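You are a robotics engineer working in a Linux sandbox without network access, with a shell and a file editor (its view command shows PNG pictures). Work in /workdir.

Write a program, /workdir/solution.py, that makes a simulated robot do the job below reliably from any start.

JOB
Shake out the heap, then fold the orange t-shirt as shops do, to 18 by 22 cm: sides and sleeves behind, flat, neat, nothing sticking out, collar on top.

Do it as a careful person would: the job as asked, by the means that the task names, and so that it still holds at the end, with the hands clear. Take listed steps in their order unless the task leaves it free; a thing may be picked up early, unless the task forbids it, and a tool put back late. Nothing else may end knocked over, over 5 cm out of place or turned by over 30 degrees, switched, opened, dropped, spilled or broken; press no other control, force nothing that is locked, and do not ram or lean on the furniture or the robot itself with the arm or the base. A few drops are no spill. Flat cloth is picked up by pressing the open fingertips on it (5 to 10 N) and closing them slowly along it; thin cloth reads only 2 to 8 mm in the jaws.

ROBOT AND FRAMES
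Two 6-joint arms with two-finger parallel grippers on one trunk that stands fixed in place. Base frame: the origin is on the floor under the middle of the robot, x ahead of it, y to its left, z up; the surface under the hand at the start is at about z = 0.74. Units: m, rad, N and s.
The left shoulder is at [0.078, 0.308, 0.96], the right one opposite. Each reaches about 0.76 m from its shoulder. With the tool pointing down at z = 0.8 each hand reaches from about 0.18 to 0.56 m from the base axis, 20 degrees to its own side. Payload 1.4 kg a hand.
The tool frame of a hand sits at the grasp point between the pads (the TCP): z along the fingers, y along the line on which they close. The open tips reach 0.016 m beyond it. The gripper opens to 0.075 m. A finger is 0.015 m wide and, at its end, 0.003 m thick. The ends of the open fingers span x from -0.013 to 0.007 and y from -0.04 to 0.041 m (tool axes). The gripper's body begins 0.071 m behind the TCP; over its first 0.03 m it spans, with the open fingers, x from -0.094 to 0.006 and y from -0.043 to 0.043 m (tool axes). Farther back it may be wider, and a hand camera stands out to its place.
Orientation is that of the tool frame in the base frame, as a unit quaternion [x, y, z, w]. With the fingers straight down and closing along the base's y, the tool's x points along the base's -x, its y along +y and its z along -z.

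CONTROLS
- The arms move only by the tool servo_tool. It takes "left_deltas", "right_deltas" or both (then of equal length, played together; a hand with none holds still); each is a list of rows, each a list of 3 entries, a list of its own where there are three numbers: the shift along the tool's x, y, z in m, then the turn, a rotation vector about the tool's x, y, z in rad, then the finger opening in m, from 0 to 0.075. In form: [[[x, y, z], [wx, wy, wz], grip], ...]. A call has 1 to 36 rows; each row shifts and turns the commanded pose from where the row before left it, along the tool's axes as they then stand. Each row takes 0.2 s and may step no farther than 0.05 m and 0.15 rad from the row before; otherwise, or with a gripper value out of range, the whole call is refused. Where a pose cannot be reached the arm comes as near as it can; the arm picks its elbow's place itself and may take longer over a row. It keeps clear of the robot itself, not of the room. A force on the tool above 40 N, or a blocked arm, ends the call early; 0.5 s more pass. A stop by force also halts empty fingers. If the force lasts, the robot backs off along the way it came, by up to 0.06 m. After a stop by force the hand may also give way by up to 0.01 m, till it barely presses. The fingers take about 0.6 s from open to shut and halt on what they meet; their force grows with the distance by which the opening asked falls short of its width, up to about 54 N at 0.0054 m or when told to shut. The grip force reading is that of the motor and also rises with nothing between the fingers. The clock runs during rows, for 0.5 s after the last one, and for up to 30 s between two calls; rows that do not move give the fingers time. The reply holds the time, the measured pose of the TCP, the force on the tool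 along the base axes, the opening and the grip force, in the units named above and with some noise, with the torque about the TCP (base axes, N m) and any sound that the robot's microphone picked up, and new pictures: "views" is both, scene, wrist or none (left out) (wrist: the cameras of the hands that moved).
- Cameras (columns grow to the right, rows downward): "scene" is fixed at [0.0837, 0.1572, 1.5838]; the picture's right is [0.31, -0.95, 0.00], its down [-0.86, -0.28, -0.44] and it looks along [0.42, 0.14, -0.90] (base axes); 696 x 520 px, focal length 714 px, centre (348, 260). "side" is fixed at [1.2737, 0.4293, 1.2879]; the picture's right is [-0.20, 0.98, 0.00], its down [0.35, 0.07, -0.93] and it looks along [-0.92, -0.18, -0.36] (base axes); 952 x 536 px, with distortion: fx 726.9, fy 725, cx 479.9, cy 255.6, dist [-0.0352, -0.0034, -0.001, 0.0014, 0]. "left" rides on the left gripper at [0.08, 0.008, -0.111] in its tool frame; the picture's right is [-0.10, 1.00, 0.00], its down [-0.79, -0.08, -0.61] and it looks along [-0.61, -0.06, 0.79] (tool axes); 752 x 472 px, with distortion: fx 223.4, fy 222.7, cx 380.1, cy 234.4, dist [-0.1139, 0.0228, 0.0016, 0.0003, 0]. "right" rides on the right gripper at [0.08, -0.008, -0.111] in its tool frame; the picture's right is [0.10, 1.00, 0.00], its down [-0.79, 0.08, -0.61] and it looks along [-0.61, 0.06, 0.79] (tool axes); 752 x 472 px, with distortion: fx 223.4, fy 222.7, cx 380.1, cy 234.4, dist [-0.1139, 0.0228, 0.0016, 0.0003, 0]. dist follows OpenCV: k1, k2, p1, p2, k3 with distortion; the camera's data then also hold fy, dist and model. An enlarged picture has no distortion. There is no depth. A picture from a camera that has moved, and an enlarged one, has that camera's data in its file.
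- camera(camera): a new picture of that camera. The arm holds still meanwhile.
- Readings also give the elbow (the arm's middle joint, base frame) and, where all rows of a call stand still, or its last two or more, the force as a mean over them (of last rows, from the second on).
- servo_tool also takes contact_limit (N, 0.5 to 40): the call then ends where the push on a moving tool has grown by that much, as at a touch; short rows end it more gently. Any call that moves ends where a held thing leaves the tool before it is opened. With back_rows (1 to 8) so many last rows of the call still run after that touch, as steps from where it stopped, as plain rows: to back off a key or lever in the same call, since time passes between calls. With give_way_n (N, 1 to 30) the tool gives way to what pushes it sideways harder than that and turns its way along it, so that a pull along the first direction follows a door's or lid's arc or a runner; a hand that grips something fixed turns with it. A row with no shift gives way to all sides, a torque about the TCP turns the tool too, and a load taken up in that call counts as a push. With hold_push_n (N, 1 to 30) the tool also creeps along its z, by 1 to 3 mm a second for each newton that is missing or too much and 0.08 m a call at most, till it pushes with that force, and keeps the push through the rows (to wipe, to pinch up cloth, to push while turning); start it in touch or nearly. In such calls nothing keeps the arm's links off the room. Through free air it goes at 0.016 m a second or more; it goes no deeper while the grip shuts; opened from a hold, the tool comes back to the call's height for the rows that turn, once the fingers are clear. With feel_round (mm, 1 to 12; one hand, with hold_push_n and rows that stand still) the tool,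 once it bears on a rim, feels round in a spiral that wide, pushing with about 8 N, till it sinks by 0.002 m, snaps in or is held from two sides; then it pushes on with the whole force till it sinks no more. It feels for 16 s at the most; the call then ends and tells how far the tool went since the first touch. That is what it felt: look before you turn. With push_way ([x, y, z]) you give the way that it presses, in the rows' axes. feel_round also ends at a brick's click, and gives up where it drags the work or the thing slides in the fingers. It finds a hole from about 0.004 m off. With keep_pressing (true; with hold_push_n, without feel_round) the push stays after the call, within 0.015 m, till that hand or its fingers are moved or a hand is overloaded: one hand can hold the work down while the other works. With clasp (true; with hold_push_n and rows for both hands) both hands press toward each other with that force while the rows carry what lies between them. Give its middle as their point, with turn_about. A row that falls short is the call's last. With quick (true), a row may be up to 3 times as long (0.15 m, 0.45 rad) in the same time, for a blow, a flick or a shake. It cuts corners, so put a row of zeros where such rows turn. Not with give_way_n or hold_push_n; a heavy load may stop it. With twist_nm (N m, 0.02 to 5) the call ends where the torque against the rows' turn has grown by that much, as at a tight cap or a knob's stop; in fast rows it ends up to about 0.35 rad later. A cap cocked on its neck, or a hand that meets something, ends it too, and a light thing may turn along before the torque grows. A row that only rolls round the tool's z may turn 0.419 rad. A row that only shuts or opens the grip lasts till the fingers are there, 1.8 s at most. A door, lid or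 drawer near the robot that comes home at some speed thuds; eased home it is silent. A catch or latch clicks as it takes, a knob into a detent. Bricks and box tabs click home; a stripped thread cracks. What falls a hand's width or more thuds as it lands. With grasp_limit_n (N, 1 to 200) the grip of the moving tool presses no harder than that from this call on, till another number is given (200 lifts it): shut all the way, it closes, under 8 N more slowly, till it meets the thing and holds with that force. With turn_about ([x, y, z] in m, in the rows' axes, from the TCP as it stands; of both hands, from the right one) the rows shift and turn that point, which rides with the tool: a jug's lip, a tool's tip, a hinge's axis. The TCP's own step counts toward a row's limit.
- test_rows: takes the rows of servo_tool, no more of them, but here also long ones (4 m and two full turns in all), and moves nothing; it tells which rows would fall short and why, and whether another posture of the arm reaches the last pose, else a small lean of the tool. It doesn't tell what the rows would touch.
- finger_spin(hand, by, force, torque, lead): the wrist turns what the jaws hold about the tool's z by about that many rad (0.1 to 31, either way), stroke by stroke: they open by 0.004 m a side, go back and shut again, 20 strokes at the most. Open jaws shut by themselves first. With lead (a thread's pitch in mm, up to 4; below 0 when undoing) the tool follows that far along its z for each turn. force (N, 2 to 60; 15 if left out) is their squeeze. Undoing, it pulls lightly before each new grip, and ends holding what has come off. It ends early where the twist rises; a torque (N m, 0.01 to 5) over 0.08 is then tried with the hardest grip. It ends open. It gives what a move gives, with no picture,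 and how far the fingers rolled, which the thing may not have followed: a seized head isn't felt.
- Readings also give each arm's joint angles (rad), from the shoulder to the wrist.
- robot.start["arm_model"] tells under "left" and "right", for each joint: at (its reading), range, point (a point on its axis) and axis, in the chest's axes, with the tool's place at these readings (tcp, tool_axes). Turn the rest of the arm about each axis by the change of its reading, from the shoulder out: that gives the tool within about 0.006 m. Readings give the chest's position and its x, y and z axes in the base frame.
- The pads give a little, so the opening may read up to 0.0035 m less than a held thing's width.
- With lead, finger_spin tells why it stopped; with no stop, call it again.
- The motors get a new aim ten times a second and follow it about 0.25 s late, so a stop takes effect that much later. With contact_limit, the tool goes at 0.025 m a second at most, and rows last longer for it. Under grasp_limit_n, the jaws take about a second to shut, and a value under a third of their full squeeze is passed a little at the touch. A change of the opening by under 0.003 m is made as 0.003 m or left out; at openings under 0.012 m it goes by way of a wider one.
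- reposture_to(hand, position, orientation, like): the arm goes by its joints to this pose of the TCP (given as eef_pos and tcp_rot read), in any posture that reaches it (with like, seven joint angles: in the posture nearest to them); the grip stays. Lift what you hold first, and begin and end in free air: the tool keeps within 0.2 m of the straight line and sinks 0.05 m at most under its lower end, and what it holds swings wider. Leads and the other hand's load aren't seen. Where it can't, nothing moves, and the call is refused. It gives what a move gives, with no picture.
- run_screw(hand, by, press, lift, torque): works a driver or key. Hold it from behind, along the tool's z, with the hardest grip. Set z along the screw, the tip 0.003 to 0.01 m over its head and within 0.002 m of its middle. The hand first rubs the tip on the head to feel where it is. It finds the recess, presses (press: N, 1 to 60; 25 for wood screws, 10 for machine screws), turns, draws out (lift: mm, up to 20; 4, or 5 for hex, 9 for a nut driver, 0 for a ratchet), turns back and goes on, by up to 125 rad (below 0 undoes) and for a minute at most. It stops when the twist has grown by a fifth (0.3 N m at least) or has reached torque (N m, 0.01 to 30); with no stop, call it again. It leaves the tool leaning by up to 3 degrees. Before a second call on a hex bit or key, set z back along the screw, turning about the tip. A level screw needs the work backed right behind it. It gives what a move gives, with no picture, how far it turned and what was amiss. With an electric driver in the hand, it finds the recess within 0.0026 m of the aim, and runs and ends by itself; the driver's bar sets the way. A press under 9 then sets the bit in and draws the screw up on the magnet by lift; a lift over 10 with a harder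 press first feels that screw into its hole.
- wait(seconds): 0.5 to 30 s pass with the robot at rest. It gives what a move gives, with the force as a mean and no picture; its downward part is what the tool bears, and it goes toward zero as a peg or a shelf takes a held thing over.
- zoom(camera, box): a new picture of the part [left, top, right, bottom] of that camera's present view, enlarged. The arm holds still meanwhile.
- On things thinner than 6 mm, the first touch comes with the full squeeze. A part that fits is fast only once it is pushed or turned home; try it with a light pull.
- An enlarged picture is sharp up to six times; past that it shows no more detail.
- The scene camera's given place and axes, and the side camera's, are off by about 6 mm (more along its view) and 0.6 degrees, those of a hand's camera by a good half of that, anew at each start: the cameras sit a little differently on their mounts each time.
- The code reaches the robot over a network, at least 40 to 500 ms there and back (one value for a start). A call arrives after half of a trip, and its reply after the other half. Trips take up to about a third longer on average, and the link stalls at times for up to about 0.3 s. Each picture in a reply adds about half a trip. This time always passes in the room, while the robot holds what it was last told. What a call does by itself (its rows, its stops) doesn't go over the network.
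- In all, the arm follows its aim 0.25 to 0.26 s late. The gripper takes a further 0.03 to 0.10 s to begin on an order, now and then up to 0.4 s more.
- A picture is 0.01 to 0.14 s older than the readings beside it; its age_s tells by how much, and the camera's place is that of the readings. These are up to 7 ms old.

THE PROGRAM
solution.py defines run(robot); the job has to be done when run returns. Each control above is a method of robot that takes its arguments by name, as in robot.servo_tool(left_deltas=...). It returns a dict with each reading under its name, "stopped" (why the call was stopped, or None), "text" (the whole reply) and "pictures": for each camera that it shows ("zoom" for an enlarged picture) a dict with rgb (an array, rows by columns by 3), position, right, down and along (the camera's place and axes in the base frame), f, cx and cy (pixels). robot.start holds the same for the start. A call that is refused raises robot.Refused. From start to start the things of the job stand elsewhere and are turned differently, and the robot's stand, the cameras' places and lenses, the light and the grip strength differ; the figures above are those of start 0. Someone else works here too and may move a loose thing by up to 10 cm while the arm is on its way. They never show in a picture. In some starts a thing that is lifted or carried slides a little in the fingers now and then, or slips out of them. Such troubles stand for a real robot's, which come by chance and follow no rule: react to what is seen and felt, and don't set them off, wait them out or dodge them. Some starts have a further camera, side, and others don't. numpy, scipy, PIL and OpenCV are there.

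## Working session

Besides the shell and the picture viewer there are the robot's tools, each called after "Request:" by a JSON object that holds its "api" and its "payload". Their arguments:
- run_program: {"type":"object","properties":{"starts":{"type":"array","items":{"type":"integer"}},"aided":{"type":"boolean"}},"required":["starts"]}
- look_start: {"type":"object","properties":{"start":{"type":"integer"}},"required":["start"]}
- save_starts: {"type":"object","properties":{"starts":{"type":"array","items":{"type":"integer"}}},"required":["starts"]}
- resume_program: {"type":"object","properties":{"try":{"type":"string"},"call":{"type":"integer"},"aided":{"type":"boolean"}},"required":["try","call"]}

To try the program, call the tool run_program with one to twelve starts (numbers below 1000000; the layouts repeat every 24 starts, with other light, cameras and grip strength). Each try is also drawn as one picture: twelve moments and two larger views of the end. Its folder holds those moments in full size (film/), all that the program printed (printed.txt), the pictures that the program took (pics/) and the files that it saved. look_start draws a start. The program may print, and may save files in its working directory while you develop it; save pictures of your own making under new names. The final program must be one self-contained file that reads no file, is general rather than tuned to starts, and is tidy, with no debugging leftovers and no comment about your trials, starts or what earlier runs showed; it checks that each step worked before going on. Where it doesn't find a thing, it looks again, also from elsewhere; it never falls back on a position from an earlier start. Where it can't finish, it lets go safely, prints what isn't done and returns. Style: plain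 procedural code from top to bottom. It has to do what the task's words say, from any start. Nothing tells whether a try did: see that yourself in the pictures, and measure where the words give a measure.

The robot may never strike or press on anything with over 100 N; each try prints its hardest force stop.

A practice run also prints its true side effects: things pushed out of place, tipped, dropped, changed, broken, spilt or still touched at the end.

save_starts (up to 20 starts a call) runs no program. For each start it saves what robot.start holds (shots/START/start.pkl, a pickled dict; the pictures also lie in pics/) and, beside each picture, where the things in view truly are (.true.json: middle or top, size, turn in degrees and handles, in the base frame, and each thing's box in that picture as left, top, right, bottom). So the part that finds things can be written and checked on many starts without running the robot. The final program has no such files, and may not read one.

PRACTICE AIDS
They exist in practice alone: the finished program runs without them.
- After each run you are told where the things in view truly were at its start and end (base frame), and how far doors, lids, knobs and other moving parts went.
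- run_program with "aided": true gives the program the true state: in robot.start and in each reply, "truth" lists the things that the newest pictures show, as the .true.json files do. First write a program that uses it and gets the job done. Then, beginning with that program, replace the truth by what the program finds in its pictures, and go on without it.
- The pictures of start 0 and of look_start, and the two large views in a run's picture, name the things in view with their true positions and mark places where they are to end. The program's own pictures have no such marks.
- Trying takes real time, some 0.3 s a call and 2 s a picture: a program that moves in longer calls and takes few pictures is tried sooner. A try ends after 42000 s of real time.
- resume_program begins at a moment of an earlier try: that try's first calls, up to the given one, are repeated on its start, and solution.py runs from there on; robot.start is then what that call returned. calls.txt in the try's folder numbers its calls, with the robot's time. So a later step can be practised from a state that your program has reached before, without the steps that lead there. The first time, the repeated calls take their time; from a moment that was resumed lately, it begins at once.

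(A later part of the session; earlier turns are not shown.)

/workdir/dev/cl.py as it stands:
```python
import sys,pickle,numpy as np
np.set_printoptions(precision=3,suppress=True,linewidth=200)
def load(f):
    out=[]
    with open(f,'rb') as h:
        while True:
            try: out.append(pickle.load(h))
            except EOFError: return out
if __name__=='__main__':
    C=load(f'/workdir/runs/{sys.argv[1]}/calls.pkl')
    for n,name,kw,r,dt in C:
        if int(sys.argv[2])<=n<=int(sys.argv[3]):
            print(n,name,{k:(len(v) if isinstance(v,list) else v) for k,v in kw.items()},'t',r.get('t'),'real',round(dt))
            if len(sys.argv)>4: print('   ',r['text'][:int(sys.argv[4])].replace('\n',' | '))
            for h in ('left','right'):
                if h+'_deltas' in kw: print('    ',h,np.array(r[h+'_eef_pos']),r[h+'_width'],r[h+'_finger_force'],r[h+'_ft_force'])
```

```bash
cd /workdir/dev; cat hands.py
```

```text
# ---------------------------------------------------------------- handling cloth

HULL = np.array([[x, y, z] for x in (-0.094, -0.045, 0.006) for y in (-0.055, 0.055) for z in (-0.075, -0.12)] +
                [[0.1, y, z] for y in (-0.025, 0.025) for z in (-0.1, -0.13)] + [[0, -0.04, -0.2], [0, 0.04, -0.2]])
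BEAM = np.array([0.165, 0.47, 0.89])


def wrapped(angle):
    return (angle + np.pi) % (2 * np.pi) - np.pi


def cells(points):
    """The grid's indices of these points."""
    indices = np.clip(np.round((points[..., :2] - GRID_ORIGIN) / CELL), 0, np.array(GRID_SHAPE) - 1).astype(int)
    return indices[..., 0], indices[..., 1]


def headed(hand, position, heading, opening=None, tilt=0.0):
    """An aim with the fingers down and as near to this heading as the wrist turns."""
    radial = angle_of(np.asarray(position[:2]) - ARM_BASE[hand])
    heading = radial + np.clip(wrapped(heading - radial), -1.85, 1.85)
    return to(position, turn(at(direction(radial - np.pi / 2), 0) * tilt) @ facing(heading), opening)


def stance(hand, spot, closing, heading):
    """The orientation in which the fingertips reach a spot on the table, clear of the robot and of other things,
    closing as nearly as they can along a direction, and near to the wished heading."""
    changes, sides, tilts = np.meshgrid(np.arange(-1.5, 1.51, 0.125), (-1, 1), np.arange(-0.52, 0.62, 0.08))
    headings = angle_of(closing) + sides * np.pi / 2 + changes
    costs = 3 * abs(changes) + abs(tilts) + 0.4 * abs(wrapped(headings - heading))
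    order = np.argsort(costs, None)
    angles = np.c_[headings.flat[order], np.pi - tilts.flat[order]]
    for orientation in Rotation.from_euler("ZY", angles).as_matrix():
        position = at(spot, TABLE) - FINGERTIP * orientation[:, 2]
        hull = position + HULL @ orientation.T
        beside = ~table["free"][cells(hull)] & (hull[:, 0] > 0.4) & (hull[:, 2] < TABLE + 0.1)
        if beside.any() or np.all(hull < BEAM, 1).any():
            continue
        wrist = wrist_angles(hand, position, orientation)
        if abs(wrist[2]) < 1.9 and all(reach_margin(hand, position + UP * dz, *wrist) > 0 for dz in (-0.02, 0.03)):
            return orientation
    raise Setback("the %s hand can't reach the cloth" % hand)


def tips_at(hand, spot, height, orientation, opening=None):
    """The aim that truly brings the fingertips this high over a spot."""
    position = at(spot, TABLE + height) - FINGERTIP * orientation[:, 2] - shift[hand]
    return to(position, turn(-wrist_axes(hand, position, orientation) @ droop[hand]) @ orientation, opening)


def pressed_at(hand, spot, orientation):
    """The aim that presses the fingertips on a spot; the arm is softer the farther it reaches."""
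    return tips_at(hand, spot, -0.007 - 0.045 * np.sum((spot - ARM_BASE[hand]) ** 2), orientation)


def above(hand, height):
    return to(aim[hand][0] + UP * height)


def hover(robot, spots, stances, opening):
    """Brings the hands just over their spots and gives what each one's camera sees from there."""
    shift.update({hand: np.zeros(3) for hand in spots})
    ways = [{hand: tips_at(hand, spots[hand], height, stances[hand], opening) for hand in spots}
            for height in (0.125, 0.055)]
    views = {view["camera"]: view for view in views_of(move(robot, *ways, views="wrist"))}
    for hand in spots:
        shift[hand] = views[hand]["error"][3:] + (measured(hand)[0] - aim[hand][0]) * [0.5, 0.5, 0]
    return views


def farthest(mask, way, near=None, within=0.0):
    """The point of a mask that lies farthest in a direction, of those near a point if one is given."""
    points = GRID[mask]
    if near is not None:
        points = points[np.linalg.norm(points - near, axis=1) < within]
    if len(points) < 30:
        raise Setback("no cloth is where it was expected")
    return points[np.argpartition(points @ way, -5)[-5:]].mean(0)


def tip_of(mask, way, near=None, within=0.0):
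    """The outline's farthest corner in a direction, and the way that it points."""
    for _ in range(2):
        tip = farthest(mask, way, near, within)
        points = GRID[mask]
        outward = unit(tip - points[np.linalg.norm(points - tip, axis=1) < 0.045].mean(0))
        way, near, within = unit(way + outward), tip, 0.05
    return tip, outward


def grip(corner, outward, heading, inward=None, aside=0.0, search=0.05):
    """Where to pinch: at a corner that points outward, looked for again from near, and closing along inward."""
    return {"corner": corner, "outward": outward, "heading": heading, "aside": aside, "search": search,
            "inward": -outward if inward is None else inward}


def check_hold(hands):
    for hand in hands:
        if reading[hand + "_width"] < 0.0006:
            raise Setback("the %s hand holds no cloth" % hand)


def pinch(robot, grips, bite=0.036, overhang=-0.004):
    """Pinches up the cloth's edge, the outer finger overhanging it; gives the points under the inner fingers."""
    held, grips = {}, dict(grips)
    for attempt in range(3):
        gap = bite + overhang
        spots = {hand: g["corner"] + g["aside"] + g["inward"] * (bite - gap / 2) for hand, g in grips.items()}
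        stances = {hand: stance(hand, spots[hand], g["inward"], g["heading"]) for hand, g in grips.items()}
        views = hover(robot, spots, stances, gap)
        for hand, g in grips.items():
            if g["search"]:
                moved = farthest(shirt_mask([views[hand]]), g["outward"], g["corner"], g["search"]) - g["corner"]
                note('  pinch', hand, g['corner'], 'moved', moved * 1000, 'agreed', views[hand]['agreed'], 'shift', shift[hand] * 1000)
                g["corner"], spots[hand] = g["corner"] + moved, spots[hand] + moved
                if np.linalg.norm(moved) > 0.015:
                    stances[hand] = stance(hand, spots[hand], g["inward"], g["heading"])
            closing = stances[hand][:2, 1]
            held[hand] = spots[hand] + np.sign(closing @ g["inward"]) * closing * gap / 2, stances[hand]
        snap(list(views.values()), None, [p for h in grips for p in (grips[h]['corner'], held[h][0])], '.pinch')
        move(robot, {hand: tips_at(hand, spots[hand], 0.018, stances[hand]) for hand in grips},
             {hand: pressed_at(hand, spots[hand], stances[hand]) for hand in grips}, step=0.03, lag=0.05)
        pressed = {h: ((measured(h)[0] - aim[h][0]) * 1000, reading[h + '_ft_force'][2]) for h in grips}
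        move(robot, {hand: to(opening=0.0) for hand in grips}, lag=0.05)
        for h in grips: note('  closed', h, 'bite', bite, overhang, 'head', round(np.degrees(angle_of(stances[h][:2, 1])) - 90), 'tilt', round(np.arccos(-stances[h][2, 2]), 2), 'off', round(np.degrees(np.arccos(min(1, abs(stances[h][:2, 1] @ grips[h]['inward']))))), 'lag', *pressed[h], 'w', reading[h + '_width'], reading[h + '_finger_force'])
        grips = {hand: g for hand, g in grips.items() if reading[hand + "_width"] < 0.0006}
        if not grips:
            return held
        move(robot, {hand: above(hand, 0.06) for hand in grips})
        bite, overhang = bite + 0.01, min(overhang, 0.0)
    raise Setback("the fingers catch no cloth")


def stroke(robot, paths, headings):
    """Presses the fingertips on the cloth and slides it along a path of spots for each hand."""
    stances = {}
    for hand, path in paths.items():
        far = max(path, key=lambda spot: np.linalg.norm(spot - ARM_BASE[hand]))
        stances[hand] = stance(hand, far, direction(headings[hand] + np.pi / 2), headings[hand])
    views = hover(robot, {hand: path[0] for hand, path in paths.items()}, stances, 0.014)
    snap(list(views.values()), None, [p for h in paths for p in (paths[h][0], paths[h][-1])], '.stroke')
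    ways = [{hand: pressed_at(hand, spot, stances[hand]) for hand, spot in zip(paths, spots)}
            for spots in zip(*paths.values())]
    move(robot, {hand: tips_at(hand, path[0], 0.018, stances[hand]) for hand, path in paths.items()},
         ways[0], *ways, step=0.028, lag=0.06)
    for h in paths: note('  stroked', h, np.array(paths[h]).ravel(), 'lag', (measured(h)[0] - aim[h][0]) * 1000, reading[h + '_ft_force'])


def shake(robot, hands):
    low, high = ({hand: above(hand, height) for hand in hands} for height in (-0.07, 0))
    move(robot, low, high, low, high, step=0.14, quick=True)
    check_hold(hands)


def let_go(robot, hands, rise=0.06):
    move(robot, {hand: to(opening=0.04) for hand in hands}, {hand: above(hand, rise) for hand in hands}, lag=0.06)


def span():
    return np.linalg.norm(measured("left")[0] - measured("right")[0])


def stretch(robot):
    """Draws the hands apart till the cloth between them is just taut, and gives their distance."""
    while True:
        apart = aim["left"][0] - aim["right"][0]
        check_hold(HANDS)
        note('  stretch', np.linalg.norm(apart), span())
        if np.linalg.norm(apart) - span() > 0.0105 or span() > 0.53:
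            return span()
        move(robot, {"left": to(aim["left"][0] + 0.014 * unit(apart)), "right": to(aim["right"][0] - 0.014 * unit(apart))})


def carry_over(robot, held, targets, landing=0.012):
    """Carries pinched edges over in an arc."""
    ways = [{} for _ in range(5)]
    for hand, (start, orientation) in held.items():
        heading = angle_of(orientation[:2, 1]) - np.pi / 2
        arrival = stance(hand, targets[hand], orientation[:2, 1], heading)
        height = 0.012 + 0.3 * np.linalg.norm(targets[hand] - start)
        for way, angle in zip(ways, np.linspace(0.7, np.pi, len(ways))):
            spot = start + (targets[hand] - start) * (1 - np.cos(angle)) / 2
            way[hand] = tips_at(hand, spot, landing + height * np.sin(angle), orientation if angle < 1.5 else arrival)
    snap(views_of(move(robot, *ways, step=0.035, views="both")), None, list(targets.values()), '.over')
    note('  over', [(h, measured(h)[0], (measured(h)[0] - aim[h][0]) * 1000, reading[h + '_width']) for h in held])
    check_hold(held)
    onward = {hand: at(unit(targets[hand] - held[hand][0]), 0) for hand in held}
    move(robot, {hand: to(opening=0.016) for hand in held},
         {hand: to(aim[hand][0] + 0.02 * onward[hand] + 0.004 * UP, None, 0.045) for hand in held},
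         {hand: to(aim[hand][0] + 0.03 * onward[hand] + 0.05 * UP) for hand in held})
```

```bash
cd /workdir/dev; cat exp6.py; cat devlog.py
```

```text
# ---------------------------------------------------------------- the shirt
SHIRT = np.array([[-0.15, 0], [0.15, 0], [-0.24, 0.322], [0.24, 0.322], [-0.053, 0.44], [0.053, 0.44]])
OVERVIEW = {"left": headed("left", (0.3, 0.44, 1.15), 0.25, 0.0), "right": headed("right", (0.33, -0.08, 1.08), 2.0, 0.0)}
P = {}

def frame_at(origin, angle):
    return np.array(origin, float), np.array([direction(angle - np.pi / 2), direction(angle)])

def placed(frame, points):
    return frame[0] + np.asarray(points) @ frame[1]

def local(frame, points):
    return (points - frame[0]) @ frame[1].T

def look(robot, hands=HANDS, poses=OVERVIEW):
    rise = {h: to(at(aim[h][0], max(aim[h][0][2], 0.87))) for h in hands}
    views = views_of(move(robot, rise, {h: poses[h] for h in hands}, views='both'))
    mask = shirt_mask(views)
    snap(views, mask, truth(), '.look'); note(DEV['stage'], 'look', [int(v.get('agreed', 0)) for v in views], 'open', DEV['truth']['lies_open'], 'area', mask.sum() * CELL ** 2, 'top', DEV['truth']['top_z'], truth().ravel())
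    return mask

def survey(robot):
    take_readings(robot.start)
    for hand in HANDS:
        aim[hand], droop[hand], shift[hand] = measured(hand) + (0.075,), np.zeros(3), np.zeros(3)
    views = [new_view(hand, robot.start['pictures'][hand]) for hand in HANDS]
    pictures = move(robot, {'left': headed('left', (0.33, 0.45, 1.0), -1.0, 0.0), 'right': headed('right', (0.3, -0.12, 0.98), 0.7, 0.0)}, views='wrist')
    views += [new_view(c, p) for c, p in pictures.items()]
    views += [new_view(c, p) for c, p in move(robot, OVERVIEW, views='both').items()]
    chart_table(views); mask = shirt_mask(views)
    snap(views, mask); note('survey', [int(v['agreed']) for v in views], cast)
    pickle.dump(table, open('table.pkl', 'wb'))
    return mask

def take_heap(robot, mask):
    centre = GRID[mask].mean(0)
    park = headed('right', (0.28, -0.25, 1.0), 1.5)
    if mask.sum() * CELL ** 2 < 0.036 and np.linalg.norm(centre - ARM_BASE['left']) < 0.47:
        move(robot, {'left': headed('left', at(centre, 0.93), 0, 0.075), 'right': park}, {'left': to(at(centre, 0.8))})
        move(robot, {'left': to(opening=0.0)}); note('heap', centre, reading['left_width'])
    else: move(robot, {'right': park})
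    if reading['left_width'] < 0.0006:
        move(robot, {'left': above('left', 0.03)})
        tip, outward = tip_of(mask, np.array([0, 1.0]))
        pinch(robot, {'left': grip(tip, outward, -0.5)}, 0.045)
    move(robot, {'left': above('left', 0.2)}, {'left': headed('left', (0.33, 0.05, 1.27), -0.7)})
    shake(robot, ['left'])
    move(robot, {'left': to((0.33, -0.1, 1.22))}, {'left': headed('left', (0.33, 0.34, 0.79), -0.3)})
    let_go(robot, ['left'])

def take_ends(robot, mask):
    stage('tail1')
    tip, outward = tip_of(mask, np.array([0, -1.0]))
    pinch(robot, {'right': grip(tip, unit(outward + [0, -1]), 0.8)})
    move(robot, {'right': above('right', 0.2), 'left': headed('left', (0.33, 0.56, 1.1), -1.1)}, {'right': headed('right', (0.33, 0.14, 1.34), 1.0)})
    shake(robot, ['right'])
    stage('tail2')
    move(robot, {'right': to((0.32, 0.24, 1.29))}, {'right': headed('right', (0.31, -0.2, 0.86), 1.0)})
    mask = look(robot, ['left'], poses={'left': headed('left', (0.31, 0.30, 0.98), -1.57)})
    check_hold(['right'])
    points = GRID[mask]; far = points[np.argmax(np.linalg.norm(points - aim['right'][0][:2], axis=1))]
    way = unit(far - aim['right'][0][:2]); tip, outward = tip_of(mask, way)
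    pinch(robot, {'left': grip(tip, unit(outward + way), -1.0)})

def pair(x, y, width, z, depth=0.0):
    return {'left': headed('left', (x, y + width / 2, z + depth), -1.3), 'right': headed('right', (x, y - width / 2, z), 1.3)}

def held_names():
    T = truth(); out = []
    for h in HANDS:
        d = np.linalg.norm(T - measured(h)[0], axis=1); out.append(int(d.argmin()) if d.min() < 0.11 else -1); note('   holds', h, d)
    return out

def regrasp(robot, mask, wanted, width, y):
    grips = {}
    for hand, k in wanted.items():
        T = truth()[k, :2]
        tip, outward = tip_of(mask, unit(T - [0.42, y + 0.3 * (T[1] - y)]), T, 0.05)
        grips[hand] = grip(tip, outward, -0.9 if hand == 'left' else 0.9, search=0.07)
    let_go(robot, list(grips)); pinch(robot, grips, 0.032)

def to_side_hold(robot):
    side = False
    for _ in range(7):
        if side:
            stage('side')
            width = min(span(), 0.28)
            move(robot, {h: above(h, 0.13) for h in HANDS}, pair(0.4, 0.3, width, 1.22, 0.04))
            width = stretch(robot); shake(robot, HANDS)
            views = views_of(move(robot, pair(0.47, 0.33, width - 0.005, 1.22, 0.04), views='both')); snap(views, None, truth(), '.hang')
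            l, r = held_names(); note('side', l, r, width)
            if (l, r) == (2, 1): return width
            if (l, r) == (3, 0):
                stage('toggle'); y = 0.27
                def at_depth(xl, zl, xr, zr):
                    dy = np.sqrt(max(width ** 2 - (xl - xr) ** 2 - (zl - zr) ** 2, 0.01))
                    return {'left': headed('left', (xl, 0.1 + dy, zl), -1.0), 'right': headed('right', (xr, 0.1, zr), 1.3)}
                views = views_of(move(robot, at_depth(0.21, 1.24, 0.23, 1.22), at_depth(0.23, 1.17, 0.24, 1.15), at_depth(0.36, 1.04, 0.29, 1.02), at_depth(0.53, 0.87, 0.43, 0.87), views='both'))
                mask = shirt_mask(views); snap(views, mask, truth(), '.look'); note('toggle', truth().ravel())
                regrasp(robot, mask, {'left': 2, 'right': 1}, width, y); continue
        stage('pair'); y = 0.06
        width = min(span(), 0.44) if side or _ == 0 else max(span(), 0.4)
        move(robot, {h: above(h, 0.15) for h in HANDS}, pair(0.3, y, width, 1.2))
        width = stretch(robot); shake(robot, HANDS)
        views = views_of(move(robot, pair(0.22, y, width, 1.15), pair(0.23, y, width, 1.07), pair(0.43, y, width, 0.86), views='both'))
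        mask = shirt_mask(views); T = truth(); l, r = held_names(); snap(views, mask, T, '.look'); note('pair', l, r, width, T.ravel())
        side = False
        if l in (2, 3) and r == 3 - l: side = True; continue
        if l in (2, 3) and r != l - 2: wanted, side = {'right': 3 - l}, True
        elif r in (0, 1) and l != -1: wanted, side = {'left': 3 - r}, True
        elif r in (2, 3): wanted = {'left': 5 - r}
        elif l in (0, 1): wanted, side = {'right': 1 - l}, False
        else: raise Setback('unknown hold')
        if wanted == {'right': 1 - l}:
            let_go(robot, ['right']); raise Setback('neck hold')
        regrasp(robot, mask, wanted, width, y)
    raise Setback('no side hold')

def lay_place():
    """The frame in which the open shirt has most room and is best reached."""
    room = cv2.distanceTransform(table['free'].astype(np.uint8), cv2.DIST_L2, 3) - cv2.distanceTransform((~table['free']).astype(np.uint8), cv2.DIST_L2, 3)
    rim = np.array([[0.15, 0], [0.1, 0], [0.15, 0.06], [0.2, 0.13], [0.26, 0.2], [0.24, 0.32], [0.053, 0.44], [-0.053, 0.44], [-0.22, 0.32]])
    best = None
    for angle in np.radians(np.arange(74, 103, 2)):
        for x in np.arange(0.22, 0.3, 0.01):
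            for y in np.arange(0.1, 0.3, 0.01):
                frame = frame_at(np.array([x, y]) + 0.15 * direction(angle - np.pi / 2), angle)
                hem, near, far = placed(frame, [[-0.135, 0.015], [-0.225, 0.32], [0.225, 0.32]])
                faults = np.r_[0.025 - CELL * room[cells(placed(frame, rim))], np.linalg.norm(hem - ARM_BASE['right']) - 0.585, 0.24 - hem[0],
                               np.linalg.norm(far - ARM_BASE['left']) - 0.58, min(0.54 - near[1], 0.225 - near[0])]
                cost = np.sum(np.maximum(faults, 0)) + 0.05 * y + 0.1 * x
                if best is None or cost < best[0]: best = cost, frame, faults
    note('place', best[1][0], np.degrees(angle_of(best[1][1][1])), best[2])
    return best[1]

def lay(robot, frame, holds, lean, width, fling=False):
    way = direction(lean); deepest = way @ SHIRT[3]
    def over(line, travel=1.0, rise=0.0, tilt=0.0):
        spots = {}
        for hand, limit in (('right', 0.27), ('left', 0.45)):
            depth = max(line - way @ holds[hand], 0)
            spots[hand] = at(placed(frame, holds[hand] + way * min(depth, limit, travel)), TABLE + FINGERTIP + 0.008 + depth + rise)
        spots['right'][:2] = ARM_BASE['right'] + unit(spots['right'][:2] - ARM_BASE['right']) * min(np.linalg.norm(spots['right'][:2] - ARM_BASE['right']), 0.71)
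        apart = spots['left'] - spots['right']; spots['left'] = spots['right'] + unit(apart) * min(np.linalg.norm(apart), width)
        spots['left'][2] = max(spots['left'][2], TABLE + FINGERTIP + 0.008)
        return {'left': headed('left', spots['left'], -0.6, tilt=tilt), 'right': headed('right', spots['right'], 1.4, tilt=tilt)}
    last = min(way @ h for h in holds.values())
    if fling:
        move(robot, over(deepest, 0.0, 0.02, 0.7), over(deepest, 0.0, 0.02, 0.7))
        line = last + 0.29
        move(robot, over(deepest, 0.28, 0.02, 0.7), over(line, 0.28, 0, 0.7), over(line - 0.1, 0.28, 0, 0.6), step=0.11, quick=True, lag=0.06)
        first = line - 0.15
    else:
        move(robot, over(deepest, rise=0.03)); first = deepest - 0.03
    move(robot, *[over(line) for line in np.linspace(first, last, int((first - last) / 0.06) + 2)], step=0.045)
    check_hold(HANDS)

def corners_of(mask, axes):
    out, axis = axes
    hems = [farthest(mask, 0.8 * side * out - axis) for side in (-1, 1)]
    cuffs = [farthest(mask, side * out + 0.25 * axis) for side in (-1, 1)]
    across = unit(cuffs[1] - cuffs[0]); up = np.array([-across[1], across[0]])
    return np.array(hems + cuffs + [farthest(mask, up + 0.28 * side * across) for side in (-1, 1)])

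def fitted(corners):
    a, b = SHIRT - SHIRT.mean(0), corners - corners.mean(0)
    angle = np.arctan2(np.sum(a[:, 0] * b[:, 1] - a[:, 1] * b[:, 0]), np.sum(a * b)) + np.pi / 2
    axes = frame_at((0, 0), angle)[1]
    frame = corners.mean(0) - SHIRT.mean(0) @ axes, axes
    note('  fit', frame[0], round(np.degrees(angle)), local(frame, corners).ravel())
    return frame

def side_line(mask, frame, side, levels):
    points = local(frame, GRID[mask])
    return [placed(frame, (side * np.percentile(side * points[abs(points[:, 1] - v) < 0.02, 0], 98.5), v)) for v in levels]

PULLS = [({3: 0.35, 5: 0.65}, (-0.012, -0.018), (0, 1)), ({2: 0.35, 4: 0.65}, (0.012, -0.018), (0, 1)), ({1: 1}, (-0.022, 0.022), (0.6, -0.8)),
         ({0: 1}, (0.025, 0.025), (-0.6, -0.8)), ({3: 1}, (-0.035, -0.005), (1, 0))]

def smooth(robot, mask, frame):
    corners = corners_of(mask, frame[1]); a, b = side_line(mask, frame, -1, (0.06, 0.2))
    angle = (angle_of(b - a) + angle_of(frame[1][1])) / 2
    goal = frame_at(corners[0] + 0.15 * direction(angle - np.pi / 2), angle)
    for k in range(4):
        fitted(corners); gaps = placed(goal, SHIRT) - corners
        wants = [sum(w * gaps[i] for i, w in mix.items()) @ (np.array(out) @ goal[1]) for mix, _, out in PULLS]; note('  wants', np.array(wants))
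        if max(wants) < 0.02: break
        stage('smooth')
        mix, inset, _ = PULLS[int(np.argmax(wants))]
        start = sum(w * corners[i] for i, w in mix.items()) + np.array(inset) @ goal[1]; gap = sum(w * gaps[i] for i, w in mix.items())
        stroke(robot, {'left': [start, start + gap + 0.005 * unit(gap)]}, {'left': angle_of(start - ARM_BASE['left']) + (0.9 if 0 in mix else 0)})
        mask = look(robot, ['left']); corners = corners_of(mask, goal[1])
    return mask

def side_grip(corners, k, frame, heading):
    out, axis = frame[1]; side = out * np.sign(SHIRT[k, 0])
    return grip(corners[k], unit(side - axis) if k < 2 else unit(side + 0.15 * axis), heading, -side, axis * 0.014 * (k < 2), 0.04)

def mirrored(frame, point, line):
    u, v = local(frame, point)
    return placed(frame, (2 * line - u + 0.006 * np.sign(line), v))

def fold_side(robot, grips, frame, line):
    held = pinch(robot, grips, P['bite'], P['overhang'])
    carry_over(robot, held, {h: mirrored(frame, held[h][0], line) for h in held})

def profile(mask, frame):
    points = local(frame, GRID[mask]); ends = np.percentile(points[:, 1], [0.2, 99.8])
    rows = [np.percentile(points[abs(points[:, 1] - v) < 0.008, 0], [0.5, 99.5]) for v in np.linspace(ends[0] + 0.02, ends[1] - 0.05, 7)]
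    note('  profile', ends, np.array(rows).T.ravel())

def strip_frame(mask, axes):
    points = GRID[mask]; frame = points.mean(0), axes; v = local(frame, points)[:, 1]
    middles = [np.mean(side_line(mask, frame, -1, [level]) + side_line(mask, frame, 1, [level]), 0) for level in (v.min() + 0.08, v.max() - 0.08)]
    frame = frame_at(middles[0], angle_of(middles[1] - middles[0])); points = local(frame, points)
    ends = np.percentile(points[abs(points[:, 0]) < 0.07, 1], [0.5, 99.9])
    return (placed(frame, (0, ends[0])), frame[1]), ends[1] - ends[0]

def fold_up(robot, frame):
    mask = look(robot, ['left'] if P['flatten'] == 'relay' else HANDS)
    if P['flatten'] == 'relay':
        stage('relay'); out, axis = frame[1]
        corner = farthest(mask, unit(axis - 0.9 * out), placed(frame, (-0.08, 0.39)), 0.1)
        pinch(robot, {'left': grip(corner, unit(axis - 0.9 * out), 1.3, out, -0.016 * axis, 0.04)}, 0.03, 0.012)
        apart = unit(aim['left'][0] - aim['right'][0]) * span()
        move(robot, {h: above(h, 0.08) for h in HANDS}, {'right': headed('right', (0.4, 0.18, 1.13), 1.4), 'left': headed('left', (0.4 + 0.02, 0.18 + np.hypot(*apart[:2]) - 0.02, 1.09), 1.3)})
        width = stretch(robot); shake(robot, HANDS); note('width', width)
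        frame = frame_at(frame[0] + [0.0, -0.03], angle_of(axis))
        lay_again(robot, frame, width)
        let_go(robot, ['left'], 0.12)
        hold = placed(frame, (-0.125, 0.015)); R = stance('right', hold, out, 1.4)
        carry_over(robot, {'right': (hold, R)}, {'right': mirrored(frame, hold, -0.09)})
        stage('near'); mask = look(robot); profile(mask, frame)
        a, b = side_line(mask, frame, -1, (0.1, 0.36)); angle = angle_of(b - a)
        frame = frame_at(a + 0.09 * direction(angle - np.pi / 2) - 0.1 * direction(angle), angle)
    else:
        mask = smooth(robot, mask, frame); frame = fitted(corners_of(mask, frame[1]))
    stage('farsleeve'); corners = corners_of(mask, frame[1])
    fold_side(robot, {'left': side_grip(corners, 3, frame, 1.0)}, frame, 0.09)
    mask = look(robot, ['left']); profile(mask, frame)
    stage('farhem'); corners = corners_of(mask, frame[1])
    fold_side(robot, {'left': side_grip(corners, 1, frame, 1.4)}, frame, 0.09)
    mask = look(robot, ['left']); profile(mask, frame)
    if P['flatten'] != 'relay':
        stage('near'); corners = corners_of(mask, frame[1])
        fold_side(robot, {'left': side_grip(corners, 2, frame, 1.4), 'right': side_grip(corners, 0, frame, 1.4)}, frame, -0.09)
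        mask = look(robot); profile(mask, frame)
    frame, length = strip_frame(mask, frame[1]); out, axis = frame[1]; note('strip', frame[0], length)
    if P['half'] == 'one':
        stage('half'); points = local(frame, GRID[mask]); top = np.percentile(points[abs(points[:, 0]) < 0.01, 1], 99.5)
        held = pinch(robot, {'left': grip(placed(frame, (0, top)), axis, 0, search=0)}, P['neck_bite'], 0.006)
    else:
        stage('drag')
        free = table['free'][:, cells(np.array([0, -0.1]))[1]:cells(np.array([0, 0.25]))[1]].all(1); xb = GRID[:, 0, 0][~free & (GRID[:, 0, 0] > 0.42)].min()
        x = min(0.34, xb - 0.11); starts = {'left': placed(frame, (0.06, 0.03)), 'right': placed(frame, (-0.06, 0.03))}
        paths = {h: [starts[h], np.array([x + s * 0.06, starts[h][1] - 0.14]), np.array([x + s * 0.06, 0.27 - length + 0.03])] for h, s in (('left', 1), ('right', -1))}
        if P['drag'] == 'press':
            stroke(robot, paths, {'left': -0.9, 'right': 1.2})
        else:
            held = pinch(robot, {h: grip(placed(frame, (s * 0.06, 0)), -axis, -0.9 * s, search=0) for h, s in (('left', 1), ('right', -1))}, 0.032, 0.006)
            ends = {h: stance(h, paths[h][2], held[h][1][:2, 1], angle_of(held[h][1][:2, 1]) - np.pi / 2) for h in held}
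            move(robot, {h: tips_at(h, starts[h], 0.015, held[h][1]) for h in held}, {h: tips_at(h, paths[h][1], 0.015, held[h][1]) for h in held}, {h: tips_at(h, paths[h][2], 0.015, ends[h]) for h in held}, step=0.035)
            check_hold(HANDS); let_go(robot, HANDS)
        mask = look(robot, poses={'left': headed('left', (0.32, 0.36, 1.1), -1.4, 0), 'right': headed('right', (0.3, -0.3, 1.05), 1.4, 0)})
        frame, length = strip_frame(mask, frame_at((0, 0), np.pi / 2)[1]); out, axis = frame[1]; note('strip', frame[0], length); profile(mask, frame)
        stage('half')
        held = pinch(robot, {h: grip(farthest(mask, axis + s * out), unit(axis + s * out), -0.8 * s, -unit(axis + 0.3 * s * out), -0.012 * s * out, 0.03) for h, s in (('left', 1), ('right', -1))}, 0.035, 0.01)
    carry_over(robot, held, {h: placed(frame, local(frame, held[h][0]) * [1, -1] + [0, length]) for h in held}, 0.025)
    stage('end'); mask = look(robot)
    size = np.array(cv2.minAreaRect(np.argwhere(mask).astype(np.float32))[1]) * CELL; note('END', size, mask.sum() * CELL ** 2 / size.prod(), DEV['truth']['top_z'])

def lay_again(robot, frame, width):
    holds = {'right': np.array([-0.135, 0.015]), 'left': np.array([-0.085, 0.015 + width - 0.005])}; ways = []
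    for line in np.linspace(0.26, -0.135, 8):
        way = {}
        for hand, limit in (('right', 0.26), ('left', 0.34)):
            depth = max(line - holds[hand][0], 0)
            way[hand] = headed(hand, at(placed(frame, holds[hand] + [min(depth, limit), 0]), TABLE + FINGERTIP + 0.008 + depth), 1.35)
        ways.append(way)
    move(robot, ways[0]); move(robot, *ways[1:], step=0.045); check_hold(HANDS)

def run(robot):
    robot = Logged(robot); n = startno()
    P.update(flatten='relay' if n % 3 == 2 else 'stroke', lay=n % 3, half=('one', 'two')[n // 3 % 2], drag=('press', 'pinch')[n // 6 % 2], neck_bite=(0.035, 0.055)[n // 6 % 2],
             bite=(0.025, 0.032)[n % 2], overhang=(0.014, -0.003)[n % 2]); note(P)
    stage('survey'); mask = survey(robot); frame = lay_place()
    for attempt in range(3):
        try:
            stage('heap')
            if attempt == 0 or farthest(mask, np.array([0, -1.0]))[1] > 0.1 or attempt == 2: take_heap(robot, mask); mask = look(robot)
            take_ends(robot, mask); width = to_side_hold(robot)
            stage('lay'); holds = {'right': np.array([-0.135, 0.015]), 'left': np.array([-0.22, 0.32])}
            lay(robot, frame, holds, (0.0, 0.2, 0.2)[P['lay']], width, P['lay'] == 1)
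            if P['flatten'] == 'relay':
                hold = placed(frame, holds['left']); R = aim['left'][1]
                carry_over(robot, {'left': (hold, R)}, {'left': mirrored(frame, hold, -0.075)})
            else: let_go(robot, HANDS)
            break
        except Setback as e:
            note('SETBACK', e); stage('setback'); let_go(robot, HANDS); mask = look(robot)
    else: return
    try: fold_up(robot, frame)
    except Setback as e:
        note('SETBACK', e); stage('setback'); let_go(robot, HANDS); look(robot)


# ---- development only
import os, pickle, time
np.set_printoptions(precision=3, suppress=True, linewidth=200)
DEV = {'n': 0, 'stage': ''}
def note(*a):
    a = [round(float(x), 4) if isinstance(x, (float, np.floating)) else x for x in a]
    with open('log.txt', 'a') as f: print(f"[{DEV['n']} t{reading.get('t',0)}]", *a, file=f)
def stage(name):
    DEV['stage'] = name
    if 'mock' in DEV: DEV['mock'].stage(name)
def startno():
    return int(os.getcwd().split('start')[-1].split('_')[0])
def tryno():
    return int(os.getcwd().split('/')[-1].split('_')[0])
class Logged:
    def __init__(s, robot):
        s.robot = robot; s.start = robot.start; s.Refused = robot.Refused
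        pickle.dump(robot.start, open('start.pkl', 'wb'))
    def __getattr__(s, name):
        def call(**kw):
            t = time.time(); r = getattr(s.robot, name)(**kw); DEV['n'] += 1
            lean = dict(r, pictures={c: {k: v for k, v in p.items() if k != 'rgb'} for c, p in r.get('pictures', {}).items()})
            if 'truth' in r:
                lean['truth'] = [x for x in r['truth'] if 'shirt' in x['name']]
                if lean['truth']: DEV['truth'] = lean['truth'][0]
            with open('calls.pkl', 'ab') as f: pickle.dump((DEV['n'], name, kw, lean, time.time() - t), f)
            if r.get('stopped'): note('STOPPED', r['stopped'])
            if 'out of reach' in r.get('text', ''): note('SHORT', r['text'][r['text'].index('out of reach') - 11:][:220].split('\n')[0])
            return r
        return call
def snap(views, mask=None, marks=(), tag=''):
    lean = [dict(v, rgb=cv2.imencode('.jpg', v['rgb'], [1, 95])[1]) for v in views]
    with open('views.pkl', 'ab') as f:
        pickle.dump(dict(n=DEV['n'], tag=DEV['stage'] + tag, views=lean, mask=None if mask is None else np.packbits(mask), marks=np.array(marks), truth=DEV.get('truth'),
                         aim=dict(aim), hands={h: measured(h) for h in aim}, state=(dict(droop), dict(cast), dict(shift))), f)
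def truth():
    t = DEV['truth']; return np.array(t['own_corners'] + [t['neck']])
```

```bash
cd /workdir/dev; cat mock.py; cat snaps.py; ls /workdir/runs | head -100
```

```text
import sys,os,pickle,shutil,numpy as np,cv2,time
from scipy.spatial.transform import Rotation as Rot
sys.path.insert(0,'/workdir/dev'); import lib0
S=pickle.load(open('/workdir/shots/0/start.pkl','rb'))
rng=np.random.default_rng(0)
tex=cv2.GaussianBlur(rng.normal(size=(1500,1800)).astype(np.float32),(0,0),2.5); tex/=tex.std()
GROUND=np.clip(np.array([125,155,140])*(1+0.03*tex[...,None]),0,255).astype(np.uint8)
def gp(p): return np.round((np.array(p)[...,::-1]+[0.6,0.3])*1000).astype(np.int32)
XB,YB,YE=map(float,os.environ.get('BASIN','0.49,0.15,0.8').split(','))
cv2.fillPoly(GROUND,[gp([[XB,YB],[XB+.24,YB],[XB+.24,YB-.31],[XB,YB-.31]])],(240,240,240))
GROUND[:400]=60; GROUND[:,int((YE+0.6)*1000):]=60
half=np.array([[0.15,0],[0.15,0.275],[0.18,0.25],[0.24,0.322],[0.053,0.44],[0.0,0.425]])
OUT=np.vstack([half,half[-2::-1]*[-1,1]])
class Mock:
    class Refused(Exception): pass
    def __init__(s,G):
        s.G=G; s.pose={h:[np.array(S[h+'_eef_pos']),Rot.from_quat(S[h+'_tcp_rot']).as_matrix(),0.075] for h in ('left','right')}; s.t=0; s.rays={}; s.sides=0; s.poses=[]
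        s.frame=None; s.stage('survey'); s.start=s.reply(['left','right','scene'])
    def show(s,poly): s.im=GROUND.copy(); cv2.fillPoly(s.im,[gp(poly)],(220,120,70))
    def stage(s,name):
        s.name=name
        if name=='survey': s.show([[.3,.3],[.45,.28],[.46,.42],[.3,.43]])
        if name=='heap': s.show([[.33,.0],[.4,.2],[.33,.35],[.26,.2]])
        if name=='tail2': s.show([[.33,.24],[.4,.1],[.31,-.2],[.26,.1]])
        if name=='pair': s.show([[.26,.21],[.43,.21],[.43,-.09],[.26,-.09]])
        if name=='side': s.sides+=1
        if name=='toggle': s.show([[.22,.36],[.5,.42],[.43,.1],[.28,.1],[.3,.27]])
        if name=='lay':
            s.frame=s.G['lay_place'](); o=OUT.copy(); o[3:5,1]-=0.05
            if s.G['P'].get('flatten')=='relay': o[o[:,1]>0.2,0]=np.maximum(o[o[:,1]>0.2,0],-0.09); o[7:9]=[[-.09,.41],[-.09,.3]]
            s.show(s.G['placed'](s.frame,o))
        if name=='smooth': s.show(s.G['placed'](s.frame,OUT))
        s.later={'near':np.clip(OUT,[-.09,0],[.09 if s.G['P'].get('flatten')!='relay' else 1,1]),'farsleeve':np.where(OUT[:,1:]>0.2,np.minimum(OUT,[.09,1]),OUT),'farhem':np.minimum(OUT,[.09,1])}.get(name)
        if s.later is not None and s.G['P'].get('flatten')=='relay': s.later=np.maximum(s.later,[-.09,0])
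        if name=='drag': s.later=np.clip(OUT,[-.09,0],[.09,1]); s.frame=s.G['frame_at']((0.34,-0.17),np.pi/2)
    def pic(s,c):
        d=dict(S['pictures'][c]); H,W=d['rgb'].shape[:2]; A=np.array([d[k] for k in ('right','down','along')]).T; C=np.array(d['position'])
        if c!='scene':
            R0=Rot.from_quat(S[c+'_tcp_rot']).as_matrix(); T=s.pose[c][1]@R0.T; A=T@A; C=s.pose[c][0]+T@(C-S[c+'_eef_pos'])
        if c not in s.rays:
            uv=np.stack(np.meshgrid(np.arange(W),np.arange(H)),-1).reshape(-1,1,2)+0.5
            K=np.array([[d['f'],0,d['cx']],[0,d.get('fy',d['f']),d['cy']],[0,0,1]])
            xy=cv2.undistortPointsIter(uv,K,np.array(d.get('dist',np.zeros(5)),float),None,None,(1,30,0)).reshape(H,W,2); s.rays[c]=np.dstack([xy,np.ones((H,W))])
        v=s.rays[c]@A.T; k=(0.74-C[2])/np.minimum(v[...,2],-1e-3); g=C[:2]+v[...,:2]*k[...,None]
        d['rgb']=cv2.remap(s.im,((g[...,::-1]+[0.6,0.3])*1000).astype(np.float32),None,cv2.INTER_LINEAR)
        d['position']=C; d['right'],d['down'],d['along']=A.T; return d
    def reply(s,cams):
        if 'scene' in cams and getattr(s,'later',None) is not None: s.show(s.G['placed'](s.frame,s.later))
        r={'t':round(s.t,1),'stopped':None,'text':'','pictures':{c:s.pic(c) for c in cams}}
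        for h,(p,R,g) in s.pose.items():
            r.update({h+'_eef_pos':list(p),h+'_tcp_rot':Rot.from_matrix(R).as_quat(),h+'_width':max(g,0.004),h+'_finger_force':50.,h+'_ft_force':[0,0,0]})
        l,rr=np.array(r['left_eef_pos']),np.array(r['right_eef_pos']); d=l-rr; L=np.linalg.norm(d); taut={'side':0.31,'pair':0.47,'relay':0.39}.get(s.name,9)
        if L>taut and l[2]>1: r['left_eef_pos']=l-d/L*min(L-taut,0.02)
        c=np.zeros((5,3))
        if s.name=='pair': c[:4]=[[.26,.21,.74],[.26,-.09,.74],rr,l]
        if s.name=='side': c[[3,0] if s.sides==1 else [2,1]]=l,rr
        if s.name=='toggle': c[[2,1]]=[.22,.36,.74],[.28,.1,.74]
        r['truth']=[dict(name='shirt',own_corners=c[:4].tolist(),neck=c[4].tolist(),lies_open=0.9,top_z=0.75)]
        return r
    def servo_tool(s,views='none',quick=False,**kw):
        hands=[h for h in s.pose if h+'_deltas' in kw]; assert len({len(kw[h+'_deltas']) for h in hands})==1
        rows=kw[hands[0]+'_deltas']; assert 1<=len(rows)<=36
        for k in range(len(rows)):
            for h in hands:
                d,w,g=kw[h+'_deltas'][k]
                assert np.linalg.norm(d)<=0.05*(1+2*quick) and np.linalg.norm(w)<=0.15*(1+2*quick) and 0<=g<=0.075,(d,w,g)
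                p,R,_=s.pose[h]; s.pose[h]=[p+R@d,R@Rot.from_rotvec(w).as_matrix(),g]
                m,q=lib0.ik(h,*s.pose[h][:2]); hull=s.pose[h][0]+s.G['HULL']@s.pose[h][1].T
                if m<0: print('UNREACHABLE',s.name,round(s.t,1),h,s.pose[h][0],round(m,2),q)
                if np.all(hull<[0.15,0.45,0.87],1).any() or hull[:,2].min()<0.745: print('HULL',s.name,round(s.t,1),h,s.pose[h][0],hull[:,2].min())
            H=[s.pose[h][0]+np.vstack([s.G['HULL'],[0,0,0]])@s.pose[h][1].T for h in s.pose]; gap=np.linalg.norm(H[0][:,None]-H[1],axis=2).min()
            if gap<0.045: print('CLOSE',s.name,round(s.t,1),round(gap,3))
        s.poses.append((s.name,{h:list(p) for h,p in s.pose.items()}))
        s.t+=0.2*len(rows)+0.7
        return s.reply({'none':[],'wrist':hands,'both':hands+['scene'],'scene':['scene']}[views])
    def camera(s,camera): return {'pictures':{camera:s.pic(camera)}}
    def wait(s,seconds): s.t+=seconds; return s.reply([])
if __name__=='__main__':
  for n in sys.argv[1:]:
    d=f'/tmp/000_start{n}'; shutil.rmtree(d,ignore_errors=True); os.makedirs(d); os.chdir(d)
    G={}; exec(compile(open('/workdir/solution.py').read(),'/workdir/solution.py','exec'),G); m=Mock(G); G['DEV']['mock']=m; G['run'](m); print(n,'time',m.t); os.system('grep SETBACK log.txt')
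    pickle.dump(m.poses,open('poses.pkl','wb'))
"""usage: snaps.py out cols scale runglob tagregex [box x0 x1 y0 y1]"""
import sys,glob,re,pickle,cv2,numpy as np,core
from cl import load
from vis import sheet
def records(run):
    R=load(run+'/views.pkl')
    for r in R: r['run']=run
    return R
def views(r): return [dict(v,rgb=cv2.imdecode(v['rgb'],1)) for v in r['views']]
def mask(r): return None if r['mask'] is None else np.unpackbits(r['mask'])[:400*660].reshape(400,660)>0
def draw(r,box=(0.1,0.76,-0.3,0.78),res=0.002,m=None,marks=None,text=''):
    X,Y=np.meshgrid(np.arange(box[1],box[0],-res),np.arange(box[3],box[2],-res),indexing='ij'); P=np.dstack([X,Y,X*0+0.744]); num=0; den=1e-9
    for v in views(r):
        im=cv2.remap(v['rgb'],core.project(v,P).astype(np.float32),None,cv2.INTER_LINEAR)
        t,l=core.tints_of(cv2.GaussianBlur(im,(0,0),0.7)); t=t-v['table_tint']; good=((abs(t[...,0])<0.15)&(abs(t[...,1])<0.3)|(t[...,1]>0.55))&(l>3.3)
        h=v['position'][2]-0.74; px=(np.sum((P[...,:2]-v['position'][:2])**2,-1)+h*h)/h/v['f']
        w=(good+0.002*(im.sum(2)>0))*(0.002/px)**4*(0.5 if v['camera']=='scene' else 1); num=num+im*w[...,None]; den=den+w[...,None]
    im=np.ascontiguousarray((num/den).astype(np.uint8)); pix=lambda p:np.round(np.stack([box[3]-p[...,1],box[1]-p[...,0]],-1)/res).astype(np.int32)
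    m=mask(r) if m is None else m
    if m is not None:
        for c in cv2.findContours(m.astype(np.uint8),cv2.RETR_LIST,cv2.CHAIN_APPROX_NONE)[0]: cv2.polylines(im,[pix(core.GRID[c[:,0,1],c[:,0,0]])],True,(255,255,255),1)
    for k,p in enumerate(r['marks'] if marks is None else marks): cv2.circle(im,tuple(map(int,pix(np.array(p[:2])))),3,[(0,0,255),(255,0,255),(0,255,255),(255,255,0),(0,0,0),(255,255,255)][k%6],-1)
    o=f" o{r['truth']['lies_open']} z{r['truth']['top_z']}" if r['truth'] else ''
    cv2.putText(im,f"{r['run'].split('start')[1]} {r['n']} {r['tag']}{o} {text}",(3,16),0,0.55,(255,255,0),2); return im
if __name__=='__main__':
    box=tuple(map(float,sys.argv[6:10])) or (0.1,0.76,-0.3,0.78); ims=[]
    for run in sorted(glob.glob(sys.argv[4] if sys.argv[4][0]=='/' else '/workdir/runs/'+sys.argv[4])):
        ims+=[draw(r,box,0.002/float(sys.argv[3])) for r in records(run) if re.search(sys.argv[5],r['tag'])]
    sheet(ims,int(sys.argv[2]),sys.argv[1],1)
002_start1
004_start0
005_start0
005_start1
005_start2
006_start2
007_start1
007_start11
007_start16
007_start2
007_start20
007_start3
007_start6
007_start7
008_start24
008_start25
008_start26
008_start27
008_start28
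008_start29
008_start30
008_start31
008_start32
008_start33
008_start34
008_start35
```

View /workdir/start0/pics/000_side.png

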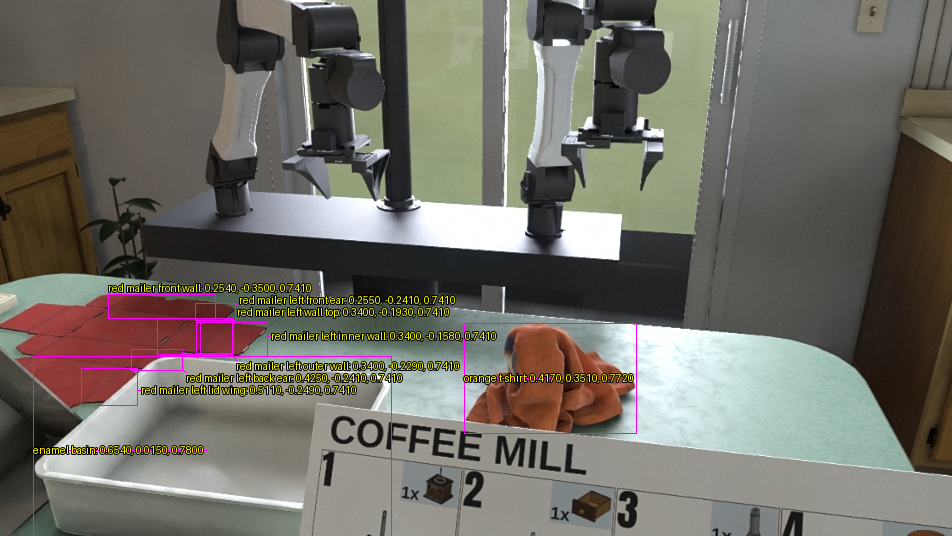

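```bash
cd /workdir/dev; cat core.py hands.py exp6.py devlog.py > ../solution.py; time python mock.py 0 2>&1 | tail -30; cat /workdir/shots/0/pics/*scene*.true.json 2>/dev/null | head -60; ls /workdir/shots/0 /workdir/shots/0/pics; ls /workdir/runs/008_start24
```

```text
CLOSE pair 57.3 0.035
CLOSE pair 57.3 0.044
CLOSE toggle 77.3 0.044
CLOSE toggle 77.3 0.019
CLOSE toggle 77.3 0.019
CLOSE toggle 77.3 0.019
CLOSE toggle 80.0 0.021
CLOSE toggle 80.0 0.022
CLOSE toggle 80.0 0.023
CLOSE toggle 80.0 0.024
CLOSE toggle 81.5 0.024
CLOSE side 82.4 0.024
CLOSE side 82.4 0.024
CLOSE side 82.4 0.024
CLOSE side 82.4 0.034
CLOSE side 82.4 0.044
0 time 160.9000000000001
{"time_s": 0.0, "things": [{"name": "orange t-shirt", "centre": [0.417, 0.351, 0.772], "corners": [[0.518, 0.3, 0.744], [0.369, 0.468, 0.748], [0.319, 0.395, 0.742], [0.488, 0.251, 0.744]], "top_z": 0.851, "own_corners": [[0.496, 0.355, 0.741], [0.424, 0.346, 0.741], [0.368, 0.449, 0.741], [0.472, 0.274, 0.741]], "lies_open": 0.2, "neck": [0.333, 0.373, 0.745], "box": [182, 211, 371, 346]}, {"name": "red mailer left inner wall", "centre": [0.34, -0.158, 0.741], "handles": [[0.34, -0.134, 0.741]], "moves": "turns", "axis": [1.0, 0.0, 0.0], "pivot": [0.34, -0.19, 0.741], "now": 0.0, "shut_open": [90.0, 0.0], "box": [637, 421, 696, 519]}, {"name": "red mailer left wall top", "centre": [0.34, -0.193, 0.741], "moves": "turns", "axis": [1.0, 0.0, 0.0], "pivot": [0.34, -0.197, 0.741], "now": 0.0, "shut_open": [90.0, 0.0]}, {"name": "red mailer left outer wall", "centre": [0.34, -0.229, 0.741], "moves": "turns", "axis": [1.0, 0.0, 0.0], "pivot": [0.34, -0.262, 0.741], "now": -0.0, "shut_open": [90.0, 0.0]}, {"name": "red mailer left front ear", "centre": [0.255, -0.241, 0.741], "handles": [[0.259, -0.223, 0.741]], "moves":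 "turns", "axis": [1.0, 0.0, 0.0], "pivot": [0.253, -0.265, 0.741], "now": -0.0, "shut_open": [90.0, 0.0]}, {"name": "red mailer left back ear", "centre": [0.425, -0.241, 0.741], "handles": [[0.421, -0.223, 0.741]], "moves": "turns", "axis": [1.0, 0.0, 0.0], "pivot": [0.427, -0.265, 0.741], "now": 0.0, "shut_open": [90.0, 0.0]}, {"name": "red mailer left lid wing", "centre": [0.511, -0.249, 0.741], "handles": [[0.522, -0.225, 0.741]], "moves": "turns", "axis": [1.0, 0.0, 0.0], "pivot": [0.51, -0.273, 0.741], "now": 0.0, "shut_open": [90.0, 0.0]}, {"name": "enamel basin", "centre": [0.654, 0.015, 0.78], "size": [0.31, 0.24, 0.08], "yaw": -88.0, "tilt": 0, "foot_top_z": [0.74, 0.82], "box": [446, 72, 696, 286]}, {"name": "red mailer front wall", "centre": [0.254, -0.35, 0.741], "moves": "turns", "axis": [0.0, 1.0, 0.0], "pivot": [0.286, -0.35, 0.741], "now": 0.0, "shut_open": [90.0, 0.0]}]}/workdir/shots/0:
pics
start.pkl

/workdir/shots/0/pics:
000_left.json
000_left.png
000_left.true.json
000_right.json
000_right.png
000_right.true.json
000_scene.json
000_scene.png
000_scene.true.json
000_side.json
000_side.png
000_side.true.json
calls.pkl
calls.txt
film
film.png
log.txt
pics
printed.txt
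snaps
solution.py
start.pkl
table.pkl
views.pkl
real	0m6.398s
user	0m6.701s
sys	0m0.238s
```

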